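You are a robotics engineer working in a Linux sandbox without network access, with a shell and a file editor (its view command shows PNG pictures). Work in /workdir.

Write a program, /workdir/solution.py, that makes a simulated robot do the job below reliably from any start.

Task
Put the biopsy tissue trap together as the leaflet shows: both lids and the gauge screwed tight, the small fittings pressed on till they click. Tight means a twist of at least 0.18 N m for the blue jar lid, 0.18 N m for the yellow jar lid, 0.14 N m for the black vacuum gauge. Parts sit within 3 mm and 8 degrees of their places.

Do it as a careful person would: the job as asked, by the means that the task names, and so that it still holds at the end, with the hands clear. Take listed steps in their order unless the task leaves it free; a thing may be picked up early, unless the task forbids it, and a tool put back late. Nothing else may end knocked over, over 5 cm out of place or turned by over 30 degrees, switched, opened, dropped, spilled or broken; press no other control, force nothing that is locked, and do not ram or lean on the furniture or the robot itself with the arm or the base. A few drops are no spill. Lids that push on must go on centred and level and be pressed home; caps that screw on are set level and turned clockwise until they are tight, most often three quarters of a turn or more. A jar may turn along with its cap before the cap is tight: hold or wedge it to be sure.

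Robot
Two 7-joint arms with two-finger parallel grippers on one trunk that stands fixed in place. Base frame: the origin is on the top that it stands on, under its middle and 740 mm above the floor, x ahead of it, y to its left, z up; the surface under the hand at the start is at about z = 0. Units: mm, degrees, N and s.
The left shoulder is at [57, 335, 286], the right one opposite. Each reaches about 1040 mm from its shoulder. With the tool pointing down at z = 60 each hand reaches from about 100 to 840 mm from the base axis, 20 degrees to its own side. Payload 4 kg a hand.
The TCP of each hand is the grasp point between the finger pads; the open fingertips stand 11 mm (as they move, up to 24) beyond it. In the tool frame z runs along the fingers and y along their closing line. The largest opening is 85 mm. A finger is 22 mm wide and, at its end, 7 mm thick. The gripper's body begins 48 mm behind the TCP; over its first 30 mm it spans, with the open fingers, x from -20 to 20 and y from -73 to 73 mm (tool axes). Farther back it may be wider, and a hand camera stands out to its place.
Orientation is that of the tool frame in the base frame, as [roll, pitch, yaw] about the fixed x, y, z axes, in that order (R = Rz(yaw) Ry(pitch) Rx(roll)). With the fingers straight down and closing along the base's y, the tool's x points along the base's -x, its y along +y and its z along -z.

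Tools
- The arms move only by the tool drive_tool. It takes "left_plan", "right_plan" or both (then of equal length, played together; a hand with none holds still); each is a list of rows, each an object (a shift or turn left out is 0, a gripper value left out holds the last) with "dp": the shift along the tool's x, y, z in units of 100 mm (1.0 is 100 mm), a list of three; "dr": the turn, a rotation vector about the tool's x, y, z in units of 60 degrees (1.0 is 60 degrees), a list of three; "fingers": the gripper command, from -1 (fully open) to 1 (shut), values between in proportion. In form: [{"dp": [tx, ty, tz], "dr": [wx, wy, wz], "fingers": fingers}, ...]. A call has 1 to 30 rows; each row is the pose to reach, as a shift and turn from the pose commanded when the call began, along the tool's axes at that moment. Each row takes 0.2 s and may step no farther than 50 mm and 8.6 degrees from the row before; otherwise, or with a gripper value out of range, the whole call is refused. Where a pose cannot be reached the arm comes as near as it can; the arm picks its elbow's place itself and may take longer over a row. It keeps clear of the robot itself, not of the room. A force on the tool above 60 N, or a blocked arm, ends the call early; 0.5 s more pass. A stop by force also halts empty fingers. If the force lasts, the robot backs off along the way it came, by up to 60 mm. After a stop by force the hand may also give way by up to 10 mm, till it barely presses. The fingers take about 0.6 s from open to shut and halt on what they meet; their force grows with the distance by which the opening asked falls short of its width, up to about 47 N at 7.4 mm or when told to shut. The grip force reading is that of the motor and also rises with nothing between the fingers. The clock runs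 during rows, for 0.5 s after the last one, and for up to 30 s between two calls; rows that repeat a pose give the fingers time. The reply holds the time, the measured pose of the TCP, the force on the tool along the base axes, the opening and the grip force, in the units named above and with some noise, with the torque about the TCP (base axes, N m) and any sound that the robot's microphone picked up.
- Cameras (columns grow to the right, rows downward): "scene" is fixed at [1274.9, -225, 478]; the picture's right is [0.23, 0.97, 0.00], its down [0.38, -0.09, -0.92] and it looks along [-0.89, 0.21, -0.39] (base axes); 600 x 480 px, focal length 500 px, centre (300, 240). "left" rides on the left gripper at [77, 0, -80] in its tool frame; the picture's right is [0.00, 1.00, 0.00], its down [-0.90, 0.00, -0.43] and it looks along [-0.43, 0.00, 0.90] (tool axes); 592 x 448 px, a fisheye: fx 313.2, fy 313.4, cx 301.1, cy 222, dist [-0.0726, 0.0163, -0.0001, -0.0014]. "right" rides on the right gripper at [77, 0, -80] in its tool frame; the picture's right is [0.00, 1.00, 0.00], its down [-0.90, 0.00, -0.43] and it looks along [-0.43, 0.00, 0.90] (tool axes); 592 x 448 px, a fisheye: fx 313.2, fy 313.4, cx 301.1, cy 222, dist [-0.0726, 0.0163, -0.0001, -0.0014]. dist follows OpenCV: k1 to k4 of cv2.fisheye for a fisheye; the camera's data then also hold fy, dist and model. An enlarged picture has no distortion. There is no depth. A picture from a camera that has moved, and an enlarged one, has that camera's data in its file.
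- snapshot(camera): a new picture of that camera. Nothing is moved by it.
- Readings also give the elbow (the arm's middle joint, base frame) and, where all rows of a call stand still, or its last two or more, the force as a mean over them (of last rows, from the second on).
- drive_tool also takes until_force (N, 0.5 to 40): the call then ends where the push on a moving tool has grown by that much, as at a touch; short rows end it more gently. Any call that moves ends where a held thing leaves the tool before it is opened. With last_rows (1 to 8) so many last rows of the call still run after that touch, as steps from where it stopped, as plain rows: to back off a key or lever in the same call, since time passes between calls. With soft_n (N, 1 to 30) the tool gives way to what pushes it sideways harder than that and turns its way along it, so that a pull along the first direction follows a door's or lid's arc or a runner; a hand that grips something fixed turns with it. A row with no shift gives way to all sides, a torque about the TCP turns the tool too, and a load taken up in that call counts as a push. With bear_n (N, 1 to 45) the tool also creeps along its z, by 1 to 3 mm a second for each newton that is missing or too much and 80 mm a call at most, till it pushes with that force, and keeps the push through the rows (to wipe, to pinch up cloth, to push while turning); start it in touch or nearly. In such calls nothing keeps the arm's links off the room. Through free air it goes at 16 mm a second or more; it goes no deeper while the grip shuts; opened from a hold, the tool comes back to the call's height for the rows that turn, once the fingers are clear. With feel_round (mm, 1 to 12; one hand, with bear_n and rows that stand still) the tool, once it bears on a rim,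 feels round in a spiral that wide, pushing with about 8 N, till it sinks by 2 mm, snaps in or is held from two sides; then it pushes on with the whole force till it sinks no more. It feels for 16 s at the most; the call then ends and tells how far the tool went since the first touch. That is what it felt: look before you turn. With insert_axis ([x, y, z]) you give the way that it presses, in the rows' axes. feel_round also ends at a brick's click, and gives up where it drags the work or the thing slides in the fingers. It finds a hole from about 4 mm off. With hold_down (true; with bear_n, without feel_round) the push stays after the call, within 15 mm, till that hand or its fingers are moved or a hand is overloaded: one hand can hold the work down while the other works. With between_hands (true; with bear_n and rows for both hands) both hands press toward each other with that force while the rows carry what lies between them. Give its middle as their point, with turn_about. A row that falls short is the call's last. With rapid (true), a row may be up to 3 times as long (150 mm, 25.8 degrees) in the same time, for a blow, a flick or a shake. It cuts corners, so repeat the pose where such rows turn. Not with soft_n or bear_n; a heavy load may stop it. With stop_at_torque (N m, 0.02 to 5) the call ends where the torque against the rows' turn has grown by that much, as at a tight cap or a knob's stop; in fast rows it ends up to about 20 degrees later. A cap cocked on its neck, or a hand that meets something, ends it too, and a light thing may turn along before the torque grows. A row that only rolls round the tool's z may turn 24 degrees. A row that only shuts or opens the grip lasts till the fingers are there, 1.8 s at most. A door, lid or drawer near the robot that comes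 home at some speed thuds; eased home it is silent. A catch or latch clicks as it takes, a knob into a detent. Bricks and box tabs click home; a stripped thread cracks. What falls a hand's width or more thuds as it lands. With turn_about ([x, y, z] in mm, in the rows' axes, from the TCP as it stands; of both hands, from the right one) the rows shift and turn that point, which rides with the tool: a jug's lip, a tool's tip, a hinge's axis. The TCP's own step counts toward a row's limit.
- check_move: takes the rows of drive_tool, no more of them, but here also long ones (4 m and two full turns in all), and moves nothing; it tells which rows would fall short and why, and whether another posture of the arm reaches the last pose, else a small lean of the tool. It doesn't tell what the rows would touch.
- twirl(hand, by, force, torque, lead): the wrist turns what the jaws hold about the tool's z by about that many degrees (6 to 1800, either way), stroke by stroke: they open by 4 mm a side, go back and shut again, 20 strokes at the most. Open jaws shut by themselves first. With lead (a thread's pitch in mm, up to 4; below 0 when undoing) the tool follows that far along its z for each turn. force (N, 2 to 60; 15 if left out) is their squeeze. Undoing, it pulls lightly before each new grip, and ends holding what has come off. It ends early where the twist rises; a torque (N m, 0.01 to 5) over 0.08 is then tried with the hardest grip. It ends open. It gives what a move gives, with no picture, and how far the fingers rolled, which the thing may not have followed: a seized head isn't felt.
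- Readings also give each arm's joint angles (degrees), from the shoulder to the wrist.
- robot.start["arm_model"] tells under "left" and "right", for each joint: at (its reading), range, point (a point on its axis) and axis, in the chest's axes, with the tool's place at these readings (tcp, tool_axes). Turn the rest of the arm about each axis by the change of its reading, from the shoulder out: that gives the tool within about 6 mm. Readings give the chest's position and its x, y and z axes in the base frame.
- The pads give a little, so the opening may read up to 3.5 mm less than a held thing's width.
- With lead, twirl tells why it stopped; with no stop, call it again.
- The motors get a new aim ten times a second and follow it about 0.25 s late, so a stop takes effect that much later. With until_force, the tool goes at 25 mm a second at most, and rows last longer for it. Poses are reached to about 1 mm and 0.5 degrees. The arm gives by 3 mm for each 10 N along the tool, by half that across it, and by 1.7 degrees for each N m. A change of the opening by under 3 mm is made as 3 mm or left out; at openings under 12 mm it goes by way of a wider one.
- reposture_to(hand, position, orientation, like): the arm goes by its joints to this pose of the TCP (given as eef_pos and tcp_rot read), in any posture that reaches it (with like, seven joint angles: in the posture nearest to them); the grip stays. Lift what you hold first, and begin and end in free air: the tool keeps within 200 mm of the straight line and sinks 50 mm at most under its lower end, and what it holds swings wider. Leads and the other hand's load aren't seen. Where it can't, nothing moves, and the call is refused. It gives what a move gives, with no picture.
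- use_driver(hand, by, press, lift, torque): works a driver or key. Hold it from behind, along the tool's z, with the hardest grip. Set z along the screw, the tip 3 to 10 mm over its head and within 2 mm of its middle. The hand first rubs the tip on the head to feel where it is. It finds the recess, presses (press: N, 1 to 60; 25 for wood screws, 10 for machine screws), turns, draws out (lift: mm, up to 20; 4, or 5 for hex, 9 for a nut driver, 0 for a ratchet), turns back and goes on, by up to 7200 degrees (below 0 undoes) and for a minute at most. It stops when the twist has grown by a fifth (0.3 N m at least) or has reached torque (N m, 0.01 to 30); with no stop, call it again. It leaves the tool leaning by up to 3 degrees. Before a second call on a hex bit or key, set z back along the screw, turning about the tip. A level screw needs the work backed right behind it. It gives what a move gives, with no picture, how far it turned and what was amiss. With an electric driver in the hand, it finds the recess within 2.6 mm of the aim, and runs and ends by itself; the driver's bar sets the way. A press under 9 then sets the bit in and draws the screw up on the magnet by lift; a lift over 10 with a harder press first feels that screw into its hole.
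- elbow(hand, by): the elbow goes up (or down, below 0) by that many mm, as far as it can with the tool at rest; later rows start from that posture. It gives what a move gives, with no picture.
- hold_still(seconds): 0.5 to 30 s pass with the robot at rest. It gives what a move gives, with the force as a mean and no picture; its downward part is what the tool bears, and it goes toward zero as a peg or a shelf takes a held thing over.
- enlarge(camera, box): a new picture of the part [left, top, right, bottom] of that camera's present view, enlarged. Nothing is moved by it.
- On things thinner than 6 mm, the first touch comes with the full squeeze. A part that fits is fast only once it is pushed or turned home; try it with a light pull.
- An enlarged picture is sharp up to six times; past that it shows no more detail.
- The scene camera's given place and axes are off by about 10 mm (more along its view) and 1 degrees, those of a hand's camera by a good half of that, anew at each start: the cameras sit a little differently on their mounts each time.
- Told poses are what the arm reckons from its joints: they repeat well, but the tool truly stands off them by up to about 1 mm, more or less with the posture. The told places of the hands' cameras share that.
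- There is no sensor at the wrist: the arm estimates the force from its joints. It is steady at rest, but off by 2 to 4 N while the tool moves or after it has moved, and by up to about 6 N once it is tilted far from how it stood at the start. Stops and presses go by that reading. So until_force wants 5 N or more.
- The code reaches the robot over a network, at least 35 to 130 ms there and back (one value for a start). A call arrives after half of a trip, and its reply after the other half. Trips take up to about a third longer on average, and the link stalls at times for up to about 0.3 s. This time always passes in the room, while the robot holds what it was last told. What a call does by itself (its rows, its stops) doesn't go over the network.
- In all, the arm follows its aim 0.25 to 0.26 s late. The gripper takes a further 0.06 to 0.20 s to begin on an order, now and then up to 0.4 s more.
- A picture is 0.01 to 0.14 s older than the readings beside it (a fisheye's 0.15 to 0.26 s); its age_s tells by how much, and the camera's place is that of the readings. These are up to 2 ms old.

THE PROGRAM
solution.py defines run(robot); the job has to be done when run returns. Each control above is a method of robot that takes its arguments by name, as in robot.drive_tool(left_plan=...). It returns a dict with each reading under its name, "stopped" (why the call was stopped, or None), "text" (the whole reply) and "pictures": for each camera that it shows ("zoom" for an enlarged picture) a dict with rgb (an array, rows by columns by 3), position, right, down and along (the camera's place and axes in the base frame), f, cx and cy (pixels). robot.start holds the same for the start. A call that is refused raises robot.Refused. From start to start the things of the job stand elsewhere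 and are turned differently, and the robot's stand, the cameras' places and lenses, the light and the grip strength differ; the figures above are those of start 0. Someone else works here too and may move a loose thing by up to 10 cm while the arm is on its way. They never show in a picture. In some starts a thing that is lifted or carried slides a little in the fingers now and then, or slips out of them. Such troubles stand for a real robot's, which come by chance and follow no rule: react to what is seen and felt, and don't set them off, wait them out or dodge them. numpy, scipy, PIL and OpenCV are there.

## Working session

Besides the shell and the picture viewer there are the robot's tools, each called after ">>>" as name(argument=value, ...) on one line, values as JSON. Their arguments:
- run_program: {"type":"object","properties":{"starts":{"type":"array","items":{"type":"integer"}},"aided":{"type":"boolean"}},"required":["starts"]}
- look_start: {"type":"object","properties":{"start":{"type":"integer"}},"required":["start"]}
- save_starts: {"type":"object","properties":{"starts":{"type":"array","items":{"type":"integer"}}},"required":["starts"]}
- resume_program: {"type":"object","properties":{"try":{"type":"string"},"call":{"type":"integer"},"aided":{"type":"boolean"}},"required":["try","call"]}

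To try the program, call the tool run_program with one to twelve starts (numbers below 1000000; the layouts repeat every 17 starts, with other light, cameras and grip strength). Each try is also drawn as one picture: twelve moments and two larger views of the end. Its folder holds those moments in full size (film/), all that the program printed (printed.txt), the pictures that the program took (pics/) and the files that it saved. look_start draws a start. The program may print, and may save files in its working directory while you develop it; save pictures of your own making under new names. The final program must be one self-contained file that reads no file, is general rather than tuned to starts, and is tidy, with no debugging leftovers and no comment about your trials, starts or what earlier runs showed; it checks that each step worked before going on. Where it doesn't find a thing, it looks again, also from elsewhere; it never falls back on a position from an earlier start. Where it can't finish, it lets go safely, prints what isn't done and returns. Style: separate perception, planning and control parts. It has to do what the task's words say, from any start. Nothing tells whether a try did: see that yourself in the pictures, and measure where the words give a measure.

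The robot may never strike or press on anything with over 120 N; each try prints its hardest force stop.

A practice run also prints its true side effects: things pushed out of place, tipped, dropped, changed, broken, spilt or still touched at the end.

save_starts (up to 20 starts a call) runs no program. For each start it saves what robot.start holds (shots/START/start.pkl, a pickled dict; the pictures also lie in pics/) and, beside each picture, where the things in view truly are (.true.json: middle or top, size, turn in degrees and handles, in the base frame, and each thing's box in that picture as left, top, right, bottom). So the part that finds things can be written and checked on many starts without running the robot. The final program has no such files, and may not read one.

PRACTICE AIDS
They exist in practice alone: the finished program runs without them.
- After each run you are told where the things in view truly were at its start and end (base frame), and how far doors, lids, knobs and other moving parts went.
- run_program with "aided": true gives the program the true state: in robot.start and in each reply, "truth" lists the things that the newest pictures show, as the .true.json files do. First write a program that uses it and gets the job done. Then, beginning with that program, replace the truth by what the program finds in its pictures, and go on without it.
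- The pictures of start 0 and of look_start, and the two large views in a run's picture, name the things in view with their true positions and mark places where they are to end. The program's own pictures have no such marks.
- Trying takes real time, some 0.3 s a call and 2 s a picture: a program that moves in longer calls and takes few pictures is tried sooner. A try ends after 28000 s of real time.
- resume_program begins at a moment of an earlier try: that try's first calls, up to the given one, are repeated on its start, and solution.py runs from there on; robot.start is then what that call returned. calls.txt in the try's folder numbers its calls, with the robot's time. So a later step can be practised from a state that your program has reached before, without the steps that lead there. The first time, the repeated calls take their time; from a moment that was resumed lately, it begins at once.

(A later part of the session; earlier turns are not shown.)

```bash
cd /workdir; cat dev/e9.py dev/e8.py; for r in 017 018; do echo == $r; head -c 3000 runs/${r}_start0/printed.txt; done; ls runs/018_start0; grep -n "def press" -A10 dev/*.py | head -30; grep -n "def roll" -A6 dev/*.py | head -12
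```

```text
def rel(g,a,b):
    r=g.robot.snapshot(camera='scene'); d={t['name']:t for t in r['truth']}
    A=[t for n,t in d.items() if a in n][0]; B=[t for n,t in d.items() if b in n][0]
    return (wrap(A['yaw']-B['yaw']),B['yaw'],A['foot_top_z'][0]-B['foot_top_z'][0])
def roll(A,by,step,**kw):
    n=int(np.ceil(abs(by)/step)); return A.drive([{'dr':[0,0,(i+1)*by/n/60]} for i in range(n)],**kw)
def quiet(A,by,step,T,**kw):
    n=int(np.ceil(abs(by)/step)); y=split(A.R)[0]
    r=A.rig.robot.drive_tool(**{A.name+'_plan':[{'dr':[0,0,(i+1)*by/n/60]} for i in range(n)]},stop_at_torque=T,**kw); A.rig.r=r; A.cmd=None
    return f"T={T} turned {wrap(y-split(A.R)[0]):.1f} stop={bool(r['stopped'])} Mz={A.get('moment')[2]} "+' '.join(l for l in r['text'].split('\n') if 'heard' in l)
def run(robot):
    g=Rig(robot); L,A=g.L,g.Rt
    A.go(A.p+[0,0,100],v=False)
    A.go([430,-20,260],down(130),hold=1)
    still(L,2,-1)
    R=np.array([[0,0,-1],[1,0,0],[0,-1,0.]]).T
    L.call('reposture_to',hand='left',position=[430,110,209],orientation=[float(x) for x in Rot.from_matrix(R).as_euler('xyz',degrees=True)])
    L.follow([(np.array([430,110-k*12.2,209.]),R) for k in range(1,11)],v=True); still(L,2,1)
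    print(rel(g,'blue','collecting'))
    def relax(): still(A,2,fc(66),v=False); still(A,2,1,v=False)
    for T in (.2,.3):
        relax(); print(quiet(A,15,1,T),rel(g,'blue','collecting'))
    for T in (.15,.2,.3,.4,.5):
        relax(); print('undo',quiet(A,-10,1,T),rel(g,'blue','collecting'))
    roll(A,-30,3); print(rel(g,'blue','collecting'))
    for T in (.12,.12,.15,.15,.18,.21,.25,.3,.4,.5,.7,.9,1.2):
        relax(); print(quiet(A,20,1,T),rel(g,'blue','collecting'))
def run(robot):
    g=Rig(robot); L,A=g.L,g.Rt
    A.go(A.p+[0,0,70],v=False)
    A.go([480,40,170],down(40))
    pick(A,[540.5,120.5],22,17,46,60,lift=150)
    tg=S(42,30)[:2]
    A.go(np.r_[tg,150],down(50+135),hold=1)
    A.go(np.r_[tg,96],hold=1); A.fine(np.r_[tg,96])
    dz(A,14,7,until_force=8); print(rel(g,'yellow','overflow'))
    def regrip(back,z,N):
        still(A,4,bear_n=2,v=False); still(A,2,fc(60),v=False)
        if back: roll(A,-back,20,v=False)
        A.go(np.r_[tg,z],hold=1); still(A,2,1,v=False); still(A,5,bear_n=N)
    still(A,5,bear_n=22)
    roll(A,270,15,bear_n=22); print(rel(g,'yellow','overflow'))
    regrip(270,83,25)
    roll(A,180,15,bear_n=25); print(rel(g,'yellow','overflow'))
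    for k in range(3): roll(A,30,6,bear_n=25); print(rel(g,'yellow','overflow'))
    regrip(270,81,30)
    for k in range(3): roll(A,30,6,bear_n=30); print(rel(g,'yellow','overflow'))
    regrip(0,81,42)
    for k in range(2): roll(A,30,10,bear_n=42); print(rel(g,'yellow','overflow'))
    regrip(0,81,30)
    A.drive([{'dp':[0,k*.01,0]} for k in (1,2,3)],bear_n=30)
    for k in range(2): roll(A,20,5,bear_n=30); print(rel(g,'yellow','overflow'),rel(g,'yellow','stand')[1::4])
    still(A,4,bear_n=2,v=False); still(A,2,fc(60),v=False)
    A.go(np.r_[tg,190]); A.go([400,-100,330])
== 017
air T=0.02 turned 1.8 stop=True Mz=0.2 
air T=0.04 turned 3.8 stop=True Mz=0.28 
air T=0.06 turned 7.8 stop=False Mz=0.33 
air T=0.08 turned 8.3 stop=False Mz=0.3 
air T=0.12 turned 7.9 stop=False Mz=0.28 
air T=0.04 turned 7.8 stop=False Mz=0.05 
air T=0.06 turned 2.6 stop=True Mz=0.38 
air T=0.08 turned 8.1 stop=False Mz=0.25 
<frozen runpy>:88: UserWarning: Gimbal lock detected. Setting third angle to zero since it is not possible to uniquely determine all angles.
336.9 l repos p=[430.6 110.3 208.9] y=90.1 F=[-1.3, -3.6, -4.1] Mz=-0.17 op=40.5 ff=0.1
340.1 l drive p=[432.5  -3.5 206.8] y=89.6 F=[2.4, 15.0, -2.9] Mz=-0.26 op=43.7 ff=16.7
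341.3 l drive p=[432.8  -4.  207.1] y=89.5 F=[1.7, 16.0, -3.5] Mz=-0.31 op=43.2 ff=45.0
(-96.0, -172.0, 60.0)
343.6 r drive p=[430.3 -35.4 258.5] y=130.2 F=[-0.2, 0.1, 0.5] Mz=0.21 op=65.5 ff=0.1 right hand out of reach, approached as far as the arm can: row 1 (row 1: the arm can't take that pose from this posture; short by 0.0 mm and 4.0 degrees) heard: thud stopped in row 2 (left hand): the held thing left the tool
T=0.2 turned 15.0 stop=True Mz=0.42  (-5.0, -44.0, -2.0)
T=0.3 turned 15.1 stop=False Mz=0.27  (-5.0, -44.0, -2.0)
T=0.4 turned 14.8 stop=False Mz=0.3  (-5.0, -44.0, -2.0)
undo T=0.1 turned -9.6 stop=False Mz=0.29  (-5.0, -44.0, -2.0)
undo T=0.2 turned -9.9 stop=False Mz=0.23  (-5.0, -44.0, -2.0)
undo T=0.3 turned -9.8 stop=False Mz=0.15  (-5.0, -44.0, -2.0)
undo T=0.4 turned -10.2 stop=False Mz=0.27  (-5.0, -44.0, -2.0)
undo T=0.5 turned -9.8 stop=False Mz=0.21  (-5.0, -44.0, -2.0)
398.7 r drive p=[429.9 -35.3 258.9] y=164.9 F=[1.4, 0.9, -0.8] Mz=0.17 op=0.0 ff=35.8
(-5.0, -44.0, -2.0)
T=0.04 turned 4.4 stop=True Mz=0.27  (-5.0, -44.0, -2.0)
T=0.06 turned 17.1 stop=True Mz=0.35  (-5.0, -44.0, -2.0)
T=0.08 turned 1.4 stop=True Mz=0.21  (-5.0, -44.0, -2.0)
T=0.1 turned 0.7 stop=True Mz=0.21  (-5.0, -44.0, -2.0)
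T=0.12 turned 19.9 stop=False Mz=0.33  (-5.0, -44.0, -2.0)
T=0.15 turned 19.9 stop=False Mz=0.29  (-5.0, -44.0, -2.0)
T=0.18 turned 20.3 stop=False Mz=0.26  (-5.0, -44.0, -2.0)
T=0.21 turned 20.0 stop=False Mz=0.26  (-5.0, -44.0, -2.0)
T=0.25 turned 20.0 stop=False Mz=0.28  (-5.0, -44.0, -2.0)
T=0.3 turned 19.9 stop=False Mz=0.09  (-5.0, -44.0, -2.0)
T=0.4 turned 7.8 stop=True Mz=0.44  (-5.0, -44.0, -2.0)
T=0.5 turned 19.9 stop=False Mz=0.13  (-5.0, -44.0, -2.0)
T=0.7 turned 19.9 stop=False Mz=0.14  (-5.0, -44.0, -2.0)
T=0.9 turned 20.0 stop=False Mz=0.1  (-5.0, -44.0, -2.0)
== 018
321.5 l drive p=[349.6 330.  250.2] y=0.1 F=[-0.6, -2.5, -0.2] Mz=-0.11 op=85.1 ff=0.2
<frozen runpy>:88: UserWarning: Gimbal lock detected. Setting third angle to zero since it is not possible to uniquely determine all angles.
325.4 l repos p=[430.3 110.5 209.4] y=89.8 F=[-0.1, -3.4, -3.9] Mz=-0.43 op=85.1 ff=0.0
328.0 l drive p=[429.8 -12.7 208.6] y=90.1 F=[-1.0, -3.5, -3.4] Mz=-0.05 op=85.1 ff=0.1
330.0 l drive p=[430.  -12.7 208.5] y=90.1 F=[-1.0, -3.6, -3.1] Mz=-0.03 op=49.2 ff=46.4
(-96.0, -171.0, 62.0)
T=0.2 turned 0.4 stop=True Mz=0.19  (-96.0, -172.0, 62.0)
T=0.3 turned 0.7 stop=True Mz=0.21  (-96.0, -172.0, 62.0)
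undo T=0.15 turned -0.4 stop=True Mz=0.16  (-96.0, -172.0, 62.0)
undo T=0.2 turned -0.5 stop=True Mz=0.35  (-95.0, -172.0, 62.0)
undo T=0.3 turned -1.2 stop=True Mz=0.26  (-95.0, -171.0, 62.0)
undo T=0.4 turned -9.5 stop=False Mz=-0.07  (-86.0, -170.0, 62.0)
undo T=0.5 turned -10.0 stop=False Mz=0.07  (-75.0, -171.0, 62.0)
365.7 r drive p=[430.1 -20.  259.6] y=-179.6 F=[0.5, 0.5, 2.8] Mz=0.22 op=55.9 ff=46.8
(-45.0, -171.0, 63.0)
T=0.12 turned 1.3 stop=True Mz=0.24  (-47.0, -171.0, 62.0)
T=0.12 turned 12.6 stop=True Mz=0.19  (-59.0, -171.0, 63.0)
T=0.15 turned 9.3 stop=True Mz=0.39  (-69.0, -171.0, 62.0)
T=0.15 turned 8.9 stop=True Mz=0.16  (-78.0, -171.0, 62.0)
T=0.18 turned 1.8 stop=True Mz=0.27  (-80.0, -171.0, 62.0)
T=0.21 turned 2.0 stop=True Mz=0.34  (-81.0, -172.0, 62.0)
T=0.25 turned 1.1 stop=True Mz=0.29  (-82.0, -172.0, 63.0)
T=0.3 turned 14.3 stop=True Mz=0.36  (-95.0, -173.0, 62.0)
T=0.4 turned 1.6 stop=True Mz=0.31  (-96.0, -174.0, 62.0)
T=0.5 turned 1.2 stop=True Mz=0.4  (-96.0, -175.0, 62.0)
T=0.7 turned 1.6 stop=True Mz=0.36  (-95.0, -177.0, 62.0)
T=0.9 turned 2.4 stop=True Mz=0.31  (-96.0, -178.0, 62.0)
T=1.2 turned 19.2 stop=False Mz=0.73  (-96.0, -179.0, 62.0)
calls.txt
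film
film.png
pics
printed.txt
solution.py
dev/util.py:13:def press(A,xy,top,yaw,forces=(15,25,35,45),comp=.06):
dev/util.py-14-    z=top+tip(0); A.go(np.r_[xy,z+40],down(yaw),v=False); A.go(np.r_[xy,z+12],f=1,hold=3); 
dev/util.py-15-    dz(A,18,9,until_force=6); inw=A.R.T@unit(np.r_[A.S[:2]-xy,0]); last=0
dev/util.py-16-    for N in forces:
dev/util.py-17-        d=[float(x) for x in inw*comp*(N-last)/100]; last=N
dev/util.py-18-        r=A.drive([{'dp':d}]*4,bear_n=N)
dev/util.py-19-        if 'snap' in r['text']: break
dev/util.py-20-    dz(A,-60,3,v=False)
dev/e9.py:5:def roll(A,by,step,**kw):
dev/e9.py-6-    n=int(np.ceil(abs(by)/step)); return A.drive([{'dr':[0,0,(i+1)*by/n/60]} for i in range(n)],**kw)
dev/e9.py-7-def quiet(A,by,step,T,**kw):
dev/e9.py-8-    n=int(np.ceil(abs(by)/step)); y=split(A.R)[0]
dev/e9.py-9-    r=A.rig.robot.drive_tool(**{A.name+'_plan':[{'dr':[0,0,(i+1)*by/n/60]} for i in range(n)]},stop_at_torque=T,**kw); A.rig.r=r; A.cmd=None
dev/e9.py-10-    return f"T={T} turned {wrap(y-split(A.R)[0]):.1f} stop={bool(r['stopped'])} Mz={A.get('moment')[2]} "+' '.join(l for l in r['text'].split('\n') if 'heard' in l)
dev/e9.py-11-def run(robot):
--
dev/util.py:7:def roll(A,by,step,**kw):
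dev/util.py-8-    n=int(np.ceil(abs(by)/step)); return A.drive([{'dr':[0,0,(i+1)*by/n/60]} for i in range(n)],**kw)
dev/util.py-9-def tr(g,a):
dev/util.py-10-    r=g.robot.snapshot(camera='scene'); A=[t for t in r['truth'] if a in t['name']]
```

```bash
cd /workdir; for r in 013 014 015 016; do echo == $r; head -c 2600 runs/${r}_start0/printed.txt | cut -c1-200; done
```

```text
== 013
199.6 r drive p=[409.3 -36.8  89.4] y=-99.8 F=[2.7, 2.8, 0.9] Mz=0.32 op=55.2 ff=43.8
201.0 r drive p=[408.8 -37.   88. ] y=-99.7 F=[1.4, 1.2, 0.5] Mz=0.27 op=72.0 ff=0.0
208.1 r drive p=[409.7 -37.8  94.8] y=-179.9 F=[0.4, 2.2, -0.8] Mz=0.19 op=55.9 ff=46.2
209.7 r drive p=[410.3 -36.9  94.4] y=-179.9 F=[-3.3, -2.9, 30.3] Mz=0.27 op=55.9 ff=46.9
211.5 r drive p=[410.4 -36.6  94.1] y=156.6 F=[-1.1, -2.6, 30.4] Mz=0.21 op=55.9 ff=46.5
      [(115.0, 41.0, [6.0, 76.0]), (44.0, 84.0, [68.0, 99.0])]
213.5 r drive p=[410.2 -36.7  93.9] y=132.9 F=[-3.6, -3.4, 30.2] Mz=0.47 op=55.9 ff=47.0
      [(109.0, 41.0, [6.0, 76.0]), (21.0, 83.0, [68.0, 99.0])]
215.5 r drive p=[410.3 -36.1  93.5] y=109.2 F=[-3.0, -3.8, 30.5] Mz=0.58 op=55.9 ff=46.7
      [(91.0, 41.0, [6.0, 76.0]), (-3.0, 83.0, [68.0, 99.0])]
217.5 r drive p=[410.  -36.2  93.5] y=84.8 F=[-4.8, -3.5, 30.8] Mz=0.4 op=55.9 ff=46.2
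      [(69.0, 41.0, [6.0, 76.0]), (-27.0, 83.0, [68.0, 99.0])]
219.4 r drive p=[409.9 -36.5  93.5] y=61.0 F=[-5.3, -2.9, 30.4] Mz=0.34 op=55.9 ff=46.3
      [(45.0, 41.0, [6.0, 76.0]), (-51.0, 83.0, [68.0, 99.0])]
221.4 r drive p=[409.9 -36.3  93.6] y=37.1 F=[-5.9, -2.6, 31.2] Mz=0.48 op=55.9 ff=46.6
      [(21.0, 41.0, [6.0, 76.0]), (-75.0, 83.0, [67.0, 99.0])]
223.3 r drive p=[410.2 -36.2  93.6] y=13.0 F=[-6.2, -3.4, 29.7] Mz=0.52 op=55.9 ff=46.4
      [(-3.0, 41.0, [6.0, 76.0]), (-99.0, 83.0, [67.0, 99.0])]
225.3 r drive p=[410.4 -35.6  93.6] y=-11.0 F=[-5.4, -0.9, 29.3] Mz=0.68 op=55.9 ff=46.7
      [(-27.0, 41.0, [6.0, 76.0]), (-123.0, 83.0, [67.0, 99.0])]
227.3 r drive p=[410.4 -35.8  93.6] y=-35.2 F=[-6.1, -2.8, 29.2] Mz=0.47 op=55.9 ff=46.8
      [(-51.0, 41.0, [6.0, 76.0]), (-147.0, 83.0, [67.0, 99.0])]
229.2 r drive p=[410.3 -35.9  93.6] y=-59.0 F=[-6.0, -1.3, 28.7] Mz=0.42 op=55.9 ff=45.5
      [(-75.0, 41.0, [6.0, 76.0]), (-171.0, 83.0, [68.0, 99.0])]
231.2 r drive p=[410.5 -35.7  93.6] y=-83.3 F=[-6.3, -3.0, 31.3] Mz=0.51 op=55.9 ff=46.6
      [(-99.0, 41.0, [6.0, 76.0]), (165.0, 83.0, [68.0, 99.0])]
233.1 r drive p=[410.8 -35.6  93.6] y=-107.1 F=[-5.5, -1.0, 29.8] Mz=0.51 op=55.9 ff=46.7
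      [(-123.0, 41.0, [6.0, 76.0]), (141.0, 83.0, [68.0, 99.0])]
== 014
   Mz 0.3 [0.32, 0.31, 0.31, 0.29, 0.29]
242.6 r hold_ p=[411.2 -35.9  93.6] y=-107.6 F=[-5.0, -1.2, 29.4] Mz=0.28 op=55.9 ff=46.6
clock: 242.6
left_eef_pos: [349.5, 330.0, 250.4]
left_tcp_rot: [-179.9, -0.1, 0.1]
left_ft_force: [-0.5, -2.5, -0.2]
left_mean force: [-0.5, -2.53, -0.21]
left_moment: [0.32, -0.07, -0.12]
left_opening: 40.5
left_finger_force: 0.0
left_joint angles: [-17.5, 2.1, -17.8, 115.8, 0.8, 62.1, -0.8]
left_elbow: [71.0, 340.2, 705.9]
right_eef_pos: [411.2, -35.9, 93.6]
right_tcp_rot: [179.9, 0.1, -107.6]
right_ft_force: [-5.0, -1.2, 29.4]
right_mean force: [-5.06, -0.94, 29.59]
right_moment: [-0.51, 0.38, 0.28]
right_opening: 55.9
right_finger_force: 46.6
right_joint angles: [43.2, 34.9, 5.2, 101.6, -4.5, 43.7, -143.3]
right_elbow: [240.0, -168.9, 631.2]
chest position: [-0.1, 0.0, 285.8]
chest axes: [[1.0, 0.0, 0.0004], [0.0, 1.0, 0.0], [-0.0004, 0.0, 1.0]]
244.0 r drive p=[410.3 -36.7  94. ] y=-107.7 F=[1.2, 2.2, 2.1] Mz=0.32 op=55.9 ff=46.1
   Mz 0.33 [0.31, 0.32, 0.35, 0.33, 0.34]
251.0 r drive p=[409.4 -38.3  92.9] y=-107.7 F=[0.7, 1.0, 0.9] Mz=0.23 op=71.5 ff=0.1
   Mz 0.22 [0.22, 0.22, 0.22, 0.22, 0.23]
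   Mz 0.12 [0.13, 0.12, 0.13, 0.12, 0.12]
   Mz 0.2 [0.2, 0.21, 0.2, 0.2, 0.2]
276.5 r drive p=[410.  -36.9  96.4] y=160.4 F=[0.4, 1.2, -0.2] Mz=0.23 op=55.9 ff=46.3
   Mz 0.23 [0.23, 0.23, 0.23, 0.21, 0.23]
283.7 r drive p=[410.9 -36.2  93.2] y=160.4 F=[-4.1, -6.2, 41.9] Mz=0.14 op=55.9 ff=46.8
   Mz 0.21 [0.2, 0.21, 0.21, 0.2, 0.21]
   rel -96.0 140.0 -124.0 [67.0, 99.0] stand [411.0, 15.0, 16.0] 124.0
291.4 r drive p=[410.5 -36.1  93.1] y=137.3 F=[-2.8, -6.3, 41.5] Mz=0.76 op=55.9 ff=46.9
   rel -96.0 117.0 -147.0 [68.0, 99.0] stand [411.0, 15.0, 16.0] 124.0
293.4 r drive p=[410.1 -36.4  86.7] y=112.9 F=[-3.7, -5.7, 37.4] Mz=0.49 op=55.2 ff=43.7
   rel -96.0 98.0 -166.0 [68.0, 99.0] stand [411.0, 15.0, 16.0] 124.0
295.3 r drive p=[409.9 -35.4  79.2] y=89.2 F=[-3.0, -5.4, 40.4] Mz=0.39 op=54.7 ff=43.6
   rel -96.0 77.0 173.0 [67.0, 99.0] stand [411.0, 15.0, 16.0] 124.0
297.2 r drive p=[410.6 -33.8  69.6] y=65.0 F=[-3.4, -0.3, 34.0] Mz=0.36 op=54.7 ff=42.9
   rel -96.0 53.0 149.0 [68.0, 99.0] stand [411.0, 15.0, 16.0] 124.0
   Mz 0.2 [0.22, 0.2, 0.19, 0.2, 0.19]
304.6 r drive p=[411.9 -34.3  62.4] y=75.8 F=[-4.8, -1.9, 39.5] Mz=0.15 op=55.2 ff=43.3
   rel -94.0 61.0 155.0 [68.0, 99.0] stand [411.0, 15.0, 16.0] 124.0
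   Mz 0.37 [0.36, 0.38, 0.37]
309.5 r drive p=[411.1 -34.   61.5] y=87.7 F=[-4.0, -2.5, 43.4] Mz=-0.09 op=55.9 ff=45.0
   rel -85.0 72.0 157.0 [68.0, 99.0] stand [411.0, 15.0, 16.0] 124.0
   Mz 0.11 [0.09, 0.12, 0.1
== 015
T 0.12
246.1 r drive p=[409.9 -36.1  94.9] y=171.3 F=[-0.3, 1.2, 1.4] Mz=0.11 op=55.9 ff=46.7 stopped in row 2 (right hand): the torque grew by the amount asked
   rel -96.0 137.0 -127.0 [68.0, 99.0] stand [411.0, 15.0] 124.0
T 0.18
254.5 r drive p=[409.9 -36.4  95.1] y=170.5 F=[-0.7, 1.3, 1.9] Mz=0.19 op=55.9 ff=46.8 stopped in row 2 (right hand): the torque grew by the amount asked
   rel -96.0 136.0 -128.0 [68.0, 99.0] stand [411.0, 15.0] 124.0
T 0.22
263.2 r drive p=[411.  -36.4  95.1] y=167.2 F=[-0.3, -0.6, 1.7] Mz=0.31 op=55.9 ff=46.8 stopped in row 3 (right hand): the torque grew by the amount asked
   rel -96.0 132.0 -132.0 [68.0, 99.0] stand [411.0, 15.0] 124.0
T 0.26
275.2 r drive p=[409.4 -36.5  94.9] y=146.0 F=[1.3, 0.0, 1.4] Mz=0.35 op=55.9 ff=46.4 stopped in row 12 (right hand): the torque grew by the amount asked
   rel -96.0 110.0 -154.0 [68.0, 99.0] stand [411.0, 15.0] 124.0
T 0.3
287.4 r drive p=[410.4 -37.5  94.7] y=114.8 F=[-3.6, -5.0, 29.0] Mz=0.47 op=55.9 ff=46.7
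   rel -96.0 79.0 175.0 [68.0, 99.0] stand [411.0, 15.0] 124.0
T 0.35
300.8 r drive p=[409.4 -36.4  94.5] y=82.8 F=[-5.1, -5.1, 31.6] Mz=0.45 op=55.9 ff=46.7
   rel -96.0 46.0 142.0 [67.0, 99.0] stand [411.0, 15.0] 124.0
T 0.4
313.6 r drive p=[409.6 -36.3  94.6] y=50.8 F=[-5.6, -1.9, 29.4] Mz=0.31 op=55.9 ff=46.4
   rel -96.0 14.0 110.0 [67.0, 99.0] stand [411.0, 15.0] 124.0
== 016
323.5 r drive p=[540.7 120.4  26.3] y=59.9 F=[0.7, -0.2, -0.3] Mz=0.24 op=46.5 ff=46.3
333.2 r drive p=[362.8  32.5  85.8] y=-174.7 F=[0.3, 1.5, 2.3] Mz=0.25 op=46.5 ff=46.3 stopped in row 7 (right hand): touch
   rel -133.0 -25.0 108.0 [60.0, 91.0] 0 stand [411.0, 15.0] 124.0
335.0 r drive p=[363.2  33.4  85.4] y=-174.6 F=[-1.6, -1.6, 25.2] Mz=0.25 op=46.5 ff=46.4
   rel -133.0 -25.0 108.0 [60.0, 91.0] 0 stand [411.0, 15.0] 124.0
336.1 r drive p=[363.6  33.2  85.6] y=-176.7 F=[-0.2, -0.2, 2.2] Mz=0.34 op=46.5 ff=47.2 stopped in row 2 (right hand): the torque grew by the amount asked
   rel -140.0 -27.0 113.0 [60.0, 91.0] 0 stand [411.0, 15.0] 124.0
T 0.08 30
347.1 r drive p=[363.4  32.9  81.6] y=77.8 F=[0.5, 1.0, 1.2] Mz=0.16 op=45.5 ff=46.1 stopped in row 3 (right hand): the torque grew by the amount asked
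   rel -142.0 -28.0 114.0 [60.0, 91.0] 0 stand [411.0, 15.0] 124.0
T 0.12 30
356.0 r drive p=[363.2  33.8  80.5] y=72.3 F=[0.3, 0.3, 1.0] Mz=0.22 op=45.5 ff=44.4 stopped in row 5 (right hand): the torque grew by the amount asked
   rel -148.0 -33.0 115.0 [60.0, 91.0] 1 stand [411.0, 15.0] 124.0
T 0.16 30
368.2 r drive p=[364.2  34.3  75.1] y=48.3 F=[-3.9, -2.9, 28.3] Mz=0.31 op=45.5 ff=42.8
   rel -173.0 -58.0 115.0 [59.0, 91.0] 1 stand [411.0, 15.0] 124.0
T 0.2 30
377.8 r drive p=[363.7  34.6  81. ] y=77.4 F=[0.5, -0.4, 3.0] Mz=0.3 op=46.0 ff=45.9 stopped in row 3 (right hand): the torque grew by the amount asked
   rel -177.0 -60.0 117.0 [59.0, 91.0] 1 stand [411.0, 15.0] 124.0
T 0.24 42
389.0 r drive p=[364.9  35.4  66.7] y=48.1 F=[-2.4, -2.8, 38.3] Mz=0.27 op=45.5 ff=44.7
   rel 156.0 -87.0 117.0 [58.0, 90.0] 1 stand [411.0, 15.0] 124.0
T 0.28 42
401.5 r drive p=[363.9  34.6  79.1] y=48.4 F=[-4.0, -5.2, 42.3] Mz=0.37 op=45.3 ff=46.1
   rel 126.0 -117.0 117.0 [58.0, 90.0] 1 stand [411.0, 15.0] 124.0
T 0.32 42
414.7 r drive p=[364.3  35.2  76.3] y=48.1 F=[-3.8, -6.3, 41.8] Mz=0.09 op=45.3 ff=45.8
   rel 96.0 -146.0 118.0 [58.0, 90.0] 1 stand [411.0, 15.0] 124.0
```

```bash
cd /workdir; for r in 019; do echo == $r; head -c 3600 runs/${r}_start0/printed.txt | cut -c1-200; done; cat dev/util.py
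```

```text
== 019
324.5 r drive p=[540.9 120.6  26.7] y=60.0 F=[-0.5, 0.6, 1.4] Mz=0.15 op=46.5 ff=46.5
335.7 r drive p=[363.1  33.   88.3] y=-175.1 F=[0.5, 0.3, -1.4] Mz=0.21 op=46.5 ff=46.6 stopped in row 7 (right hand): touch
(-133.0, 108.0, [363.0, 33.0, 77.0], [61.0, 93.0], 1, [363.0, 33.0, 36.0])
337.5 r drive p=[363.4  33.5  86.2] y=-175.1 F=[-2.4, -2.2, 22.1] Mz=0.25 op=46.5 ff=46.7
345.2 r drive p=[363.5  33.6  82.8] y=-84.9 F=[-2.5, -2.5, 22.6] Mz=0.17 op=46.5 ff=46.8
(-40.0, 105.0, [363.0, 34.0, 72.0], [57.0, 88.0], 0, [363.0, 34.0, 34.0])
357.2 r drive p=[363.4  33.   81.7] y=-175.2 F=[-3.2, -2.8, 26.1] Mz=0.1 op=46.5 ff=46.2
362.5 r drive p=[363.8  33.6  79.3] y=5.2 F=[-2.5, -1.9, 23.8] Mz=0.28 op=46.5 ff=46.6
(143.0, 102.0, [364.0, 34.0, 70.0], [55.0, 86.0], 1, [363.0, 34.0, 34.0])
364.3 r drive p=[363.7  33.7  78.8] y=-24.9 F=[-2.7, -1.0, 24.7] Mz=0.09 op=46.5 ff=47.2
(114.0, 101.0, [363.0, 34.0, 70.0], [54.0, 86.0], 0, [363.0, 34.0, 34.0])
366.0 r drive p=[363.4  34.   78.5] y=-55.0 F=[-0.8, -1.7, 22.1] Mz=0.19 op=46.5 ff=46.6
(85.0, 100.0, [363.0, 34.0, 70.0], [54.0, 85.0], 0, [363.0, 34.0, 34.0])
367.8 r drive p=[363.6  34.5  78.1] y=-84.7 F=[-3.6, -4.0, 24.8] Mz=0.35 op=46.5 ff=47.2
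(62.0, 93.0, [363.0, 34.0, 69.0], [54.0, 85.0], 0, [363.0, 34.0, 34.0])
379.5 r drive p=[363.8  33.2  79.1] y=-175.1 F=[-2.3, -5.4, 28.9] Mz=0.4 op=46.5 ff=46.8
381.2 r drive p=[363.7  33.8  73.7] y=155.2 F=[-0.1, -1.6, 26.1] Mz=0.4 op=46.0 ff=46.4
(60.0, 70.0, [363.0, 34.0, 69.0], [54.0, 85.0], 0, [363.0, 34.0, 34.0])
382.9 r drive p=[363.4  33.3  68.4] y=125.4 F=[-2.7, -4.0, 28.9] Mz=0.26 op=45.3 ff=41.4
(58.0, 52.0, [363.0, 34.0, 69.0], [54.0, 85.0], 0, [363.0, 34.0, 34.0])
384.7 r drive p=[362.9  33.4  68.3] y=95.6 F=[-2.5, -4.2, 29.5] Mz=0.43 op=45.3 ff=41.5
(56.0, 25.0, [363.0, 34.0, 69.0], [54.0, 85.0], 0, [363.0, 34.0, 34.0])
392.0 r drive p=[363.5  33.9  79.7] y=95.2 F=[-5.0, -7.3, 41.8] Mz=0.03 op=45.5 ff=46.3
393.4 r drive p=[363.3  34.8  76.4] y=65.5 F=[-3.6, -4.6, 38.1] Mz=0.55 op=45.3 ff=46.4
(51.0, 1.0, [363.0, 35.0, 69.0], [53.0, 85.0], 1, [363.0, 34.0, 34.0])
395.1 r drive p=[364.2  34.7  74.5] y=35.3 F=[-3.2, -5.6, 37.5] Mz=0.31 op=45.3 ff=46.4
(47.0, -25.0, [364.0, 35.0, 69.0], [53.0, 85.0], 1, [363.0, 34.0, 34.0])
402.4 r drive p=[363.7  33.5  80.6] y=35.0 F=[-2.9, -4.8, 30.6] Mz=0.16 op=45.5 ff=46.7
403.6 r drive p=[364.2  33.6  80.6] y=35.1 F=[-3.5, -1.4, 29.6] Mz=0.13 op=45.5 ff=46.9
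405.1 r drive p=[363.9  33.8  80.6] y=15.4 F=[-3.9, -1.3, 30.9] Mz=0.39 op=45.5 ff=46.5
(46.0, -45.0, [363.0, 34.0, 69.0], [54.0, 85.0], 0, [363.0, 34.0, 34.0]) (124.0, [411.0, 15.0, 16.0])
406.8 r drive p=[364.3  33.1  80.5] y=-4.6 F=[-3.6, 0.2, 28.9] Mz=0.31 op=45.5 ff=46.4
(47.0, -65.0, [364.0, 33.0, 69.0], [53.0, 85.0], 1, [363.0, 34.0, 34.0]) (124.0, [411.0, 15.0, 16.0])
def rel(g,a,b):
    r=g.robot.snapshot(camera='scene'); d={t['name']:t for t in r['truth']}
    A=[t for n,t in d.items() if a in n]; B=[t for n,t in d.items() if b in n]
    if not A or not B: return 'unseen'
    A,B=A[0],B[0]
    return (wrap(A['yaw']-B['yaw']),B['yaw'],A['centre'],A['foot_top_z'],A['tilt'],B['centre'])
def roll(A,by,step,**kw):
    n=int(np.ceil(abs(by)/step)); return A.drive([{'dr':[0,0,(i+1)*by/n/60]} for i in range(n)],**kw)
def tr(g,a):
    r=g.robot.snapshot(camera='scene'); A=[t for t in r['truth'] if a in t['name']]
    print('   ',a,[(t['centre'],t['yaw'],t['tilt'],t['foot_top_z']) for t in A]); return A[0] if A else None
def pose(yaw,pitch=0): return down(yaw)@turn([0,pitch,0])
def press(A,xy,top,yaw,forces=(15,25,35,45),comp=.06):
    z=top+tip(0); A.go(np.r_[xy,z+40],down(yaw),v=False); A.go(np.r_[xy,z+12],f=1,hold=3); 
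    dz(A,18,9,until_force=6); inw=A.R.T@unit(np.r_[A.S[:2]-xy,0]); last=0
    for N in forces:
        d=[float(x) for x in inw*comp*(N-last)/100]; last=N
        r=A.drive([{'dp':d}]*4,bear_n=N)
        if 'snap' in r['text']: break
    dz(A,-60,3,v=False)
```

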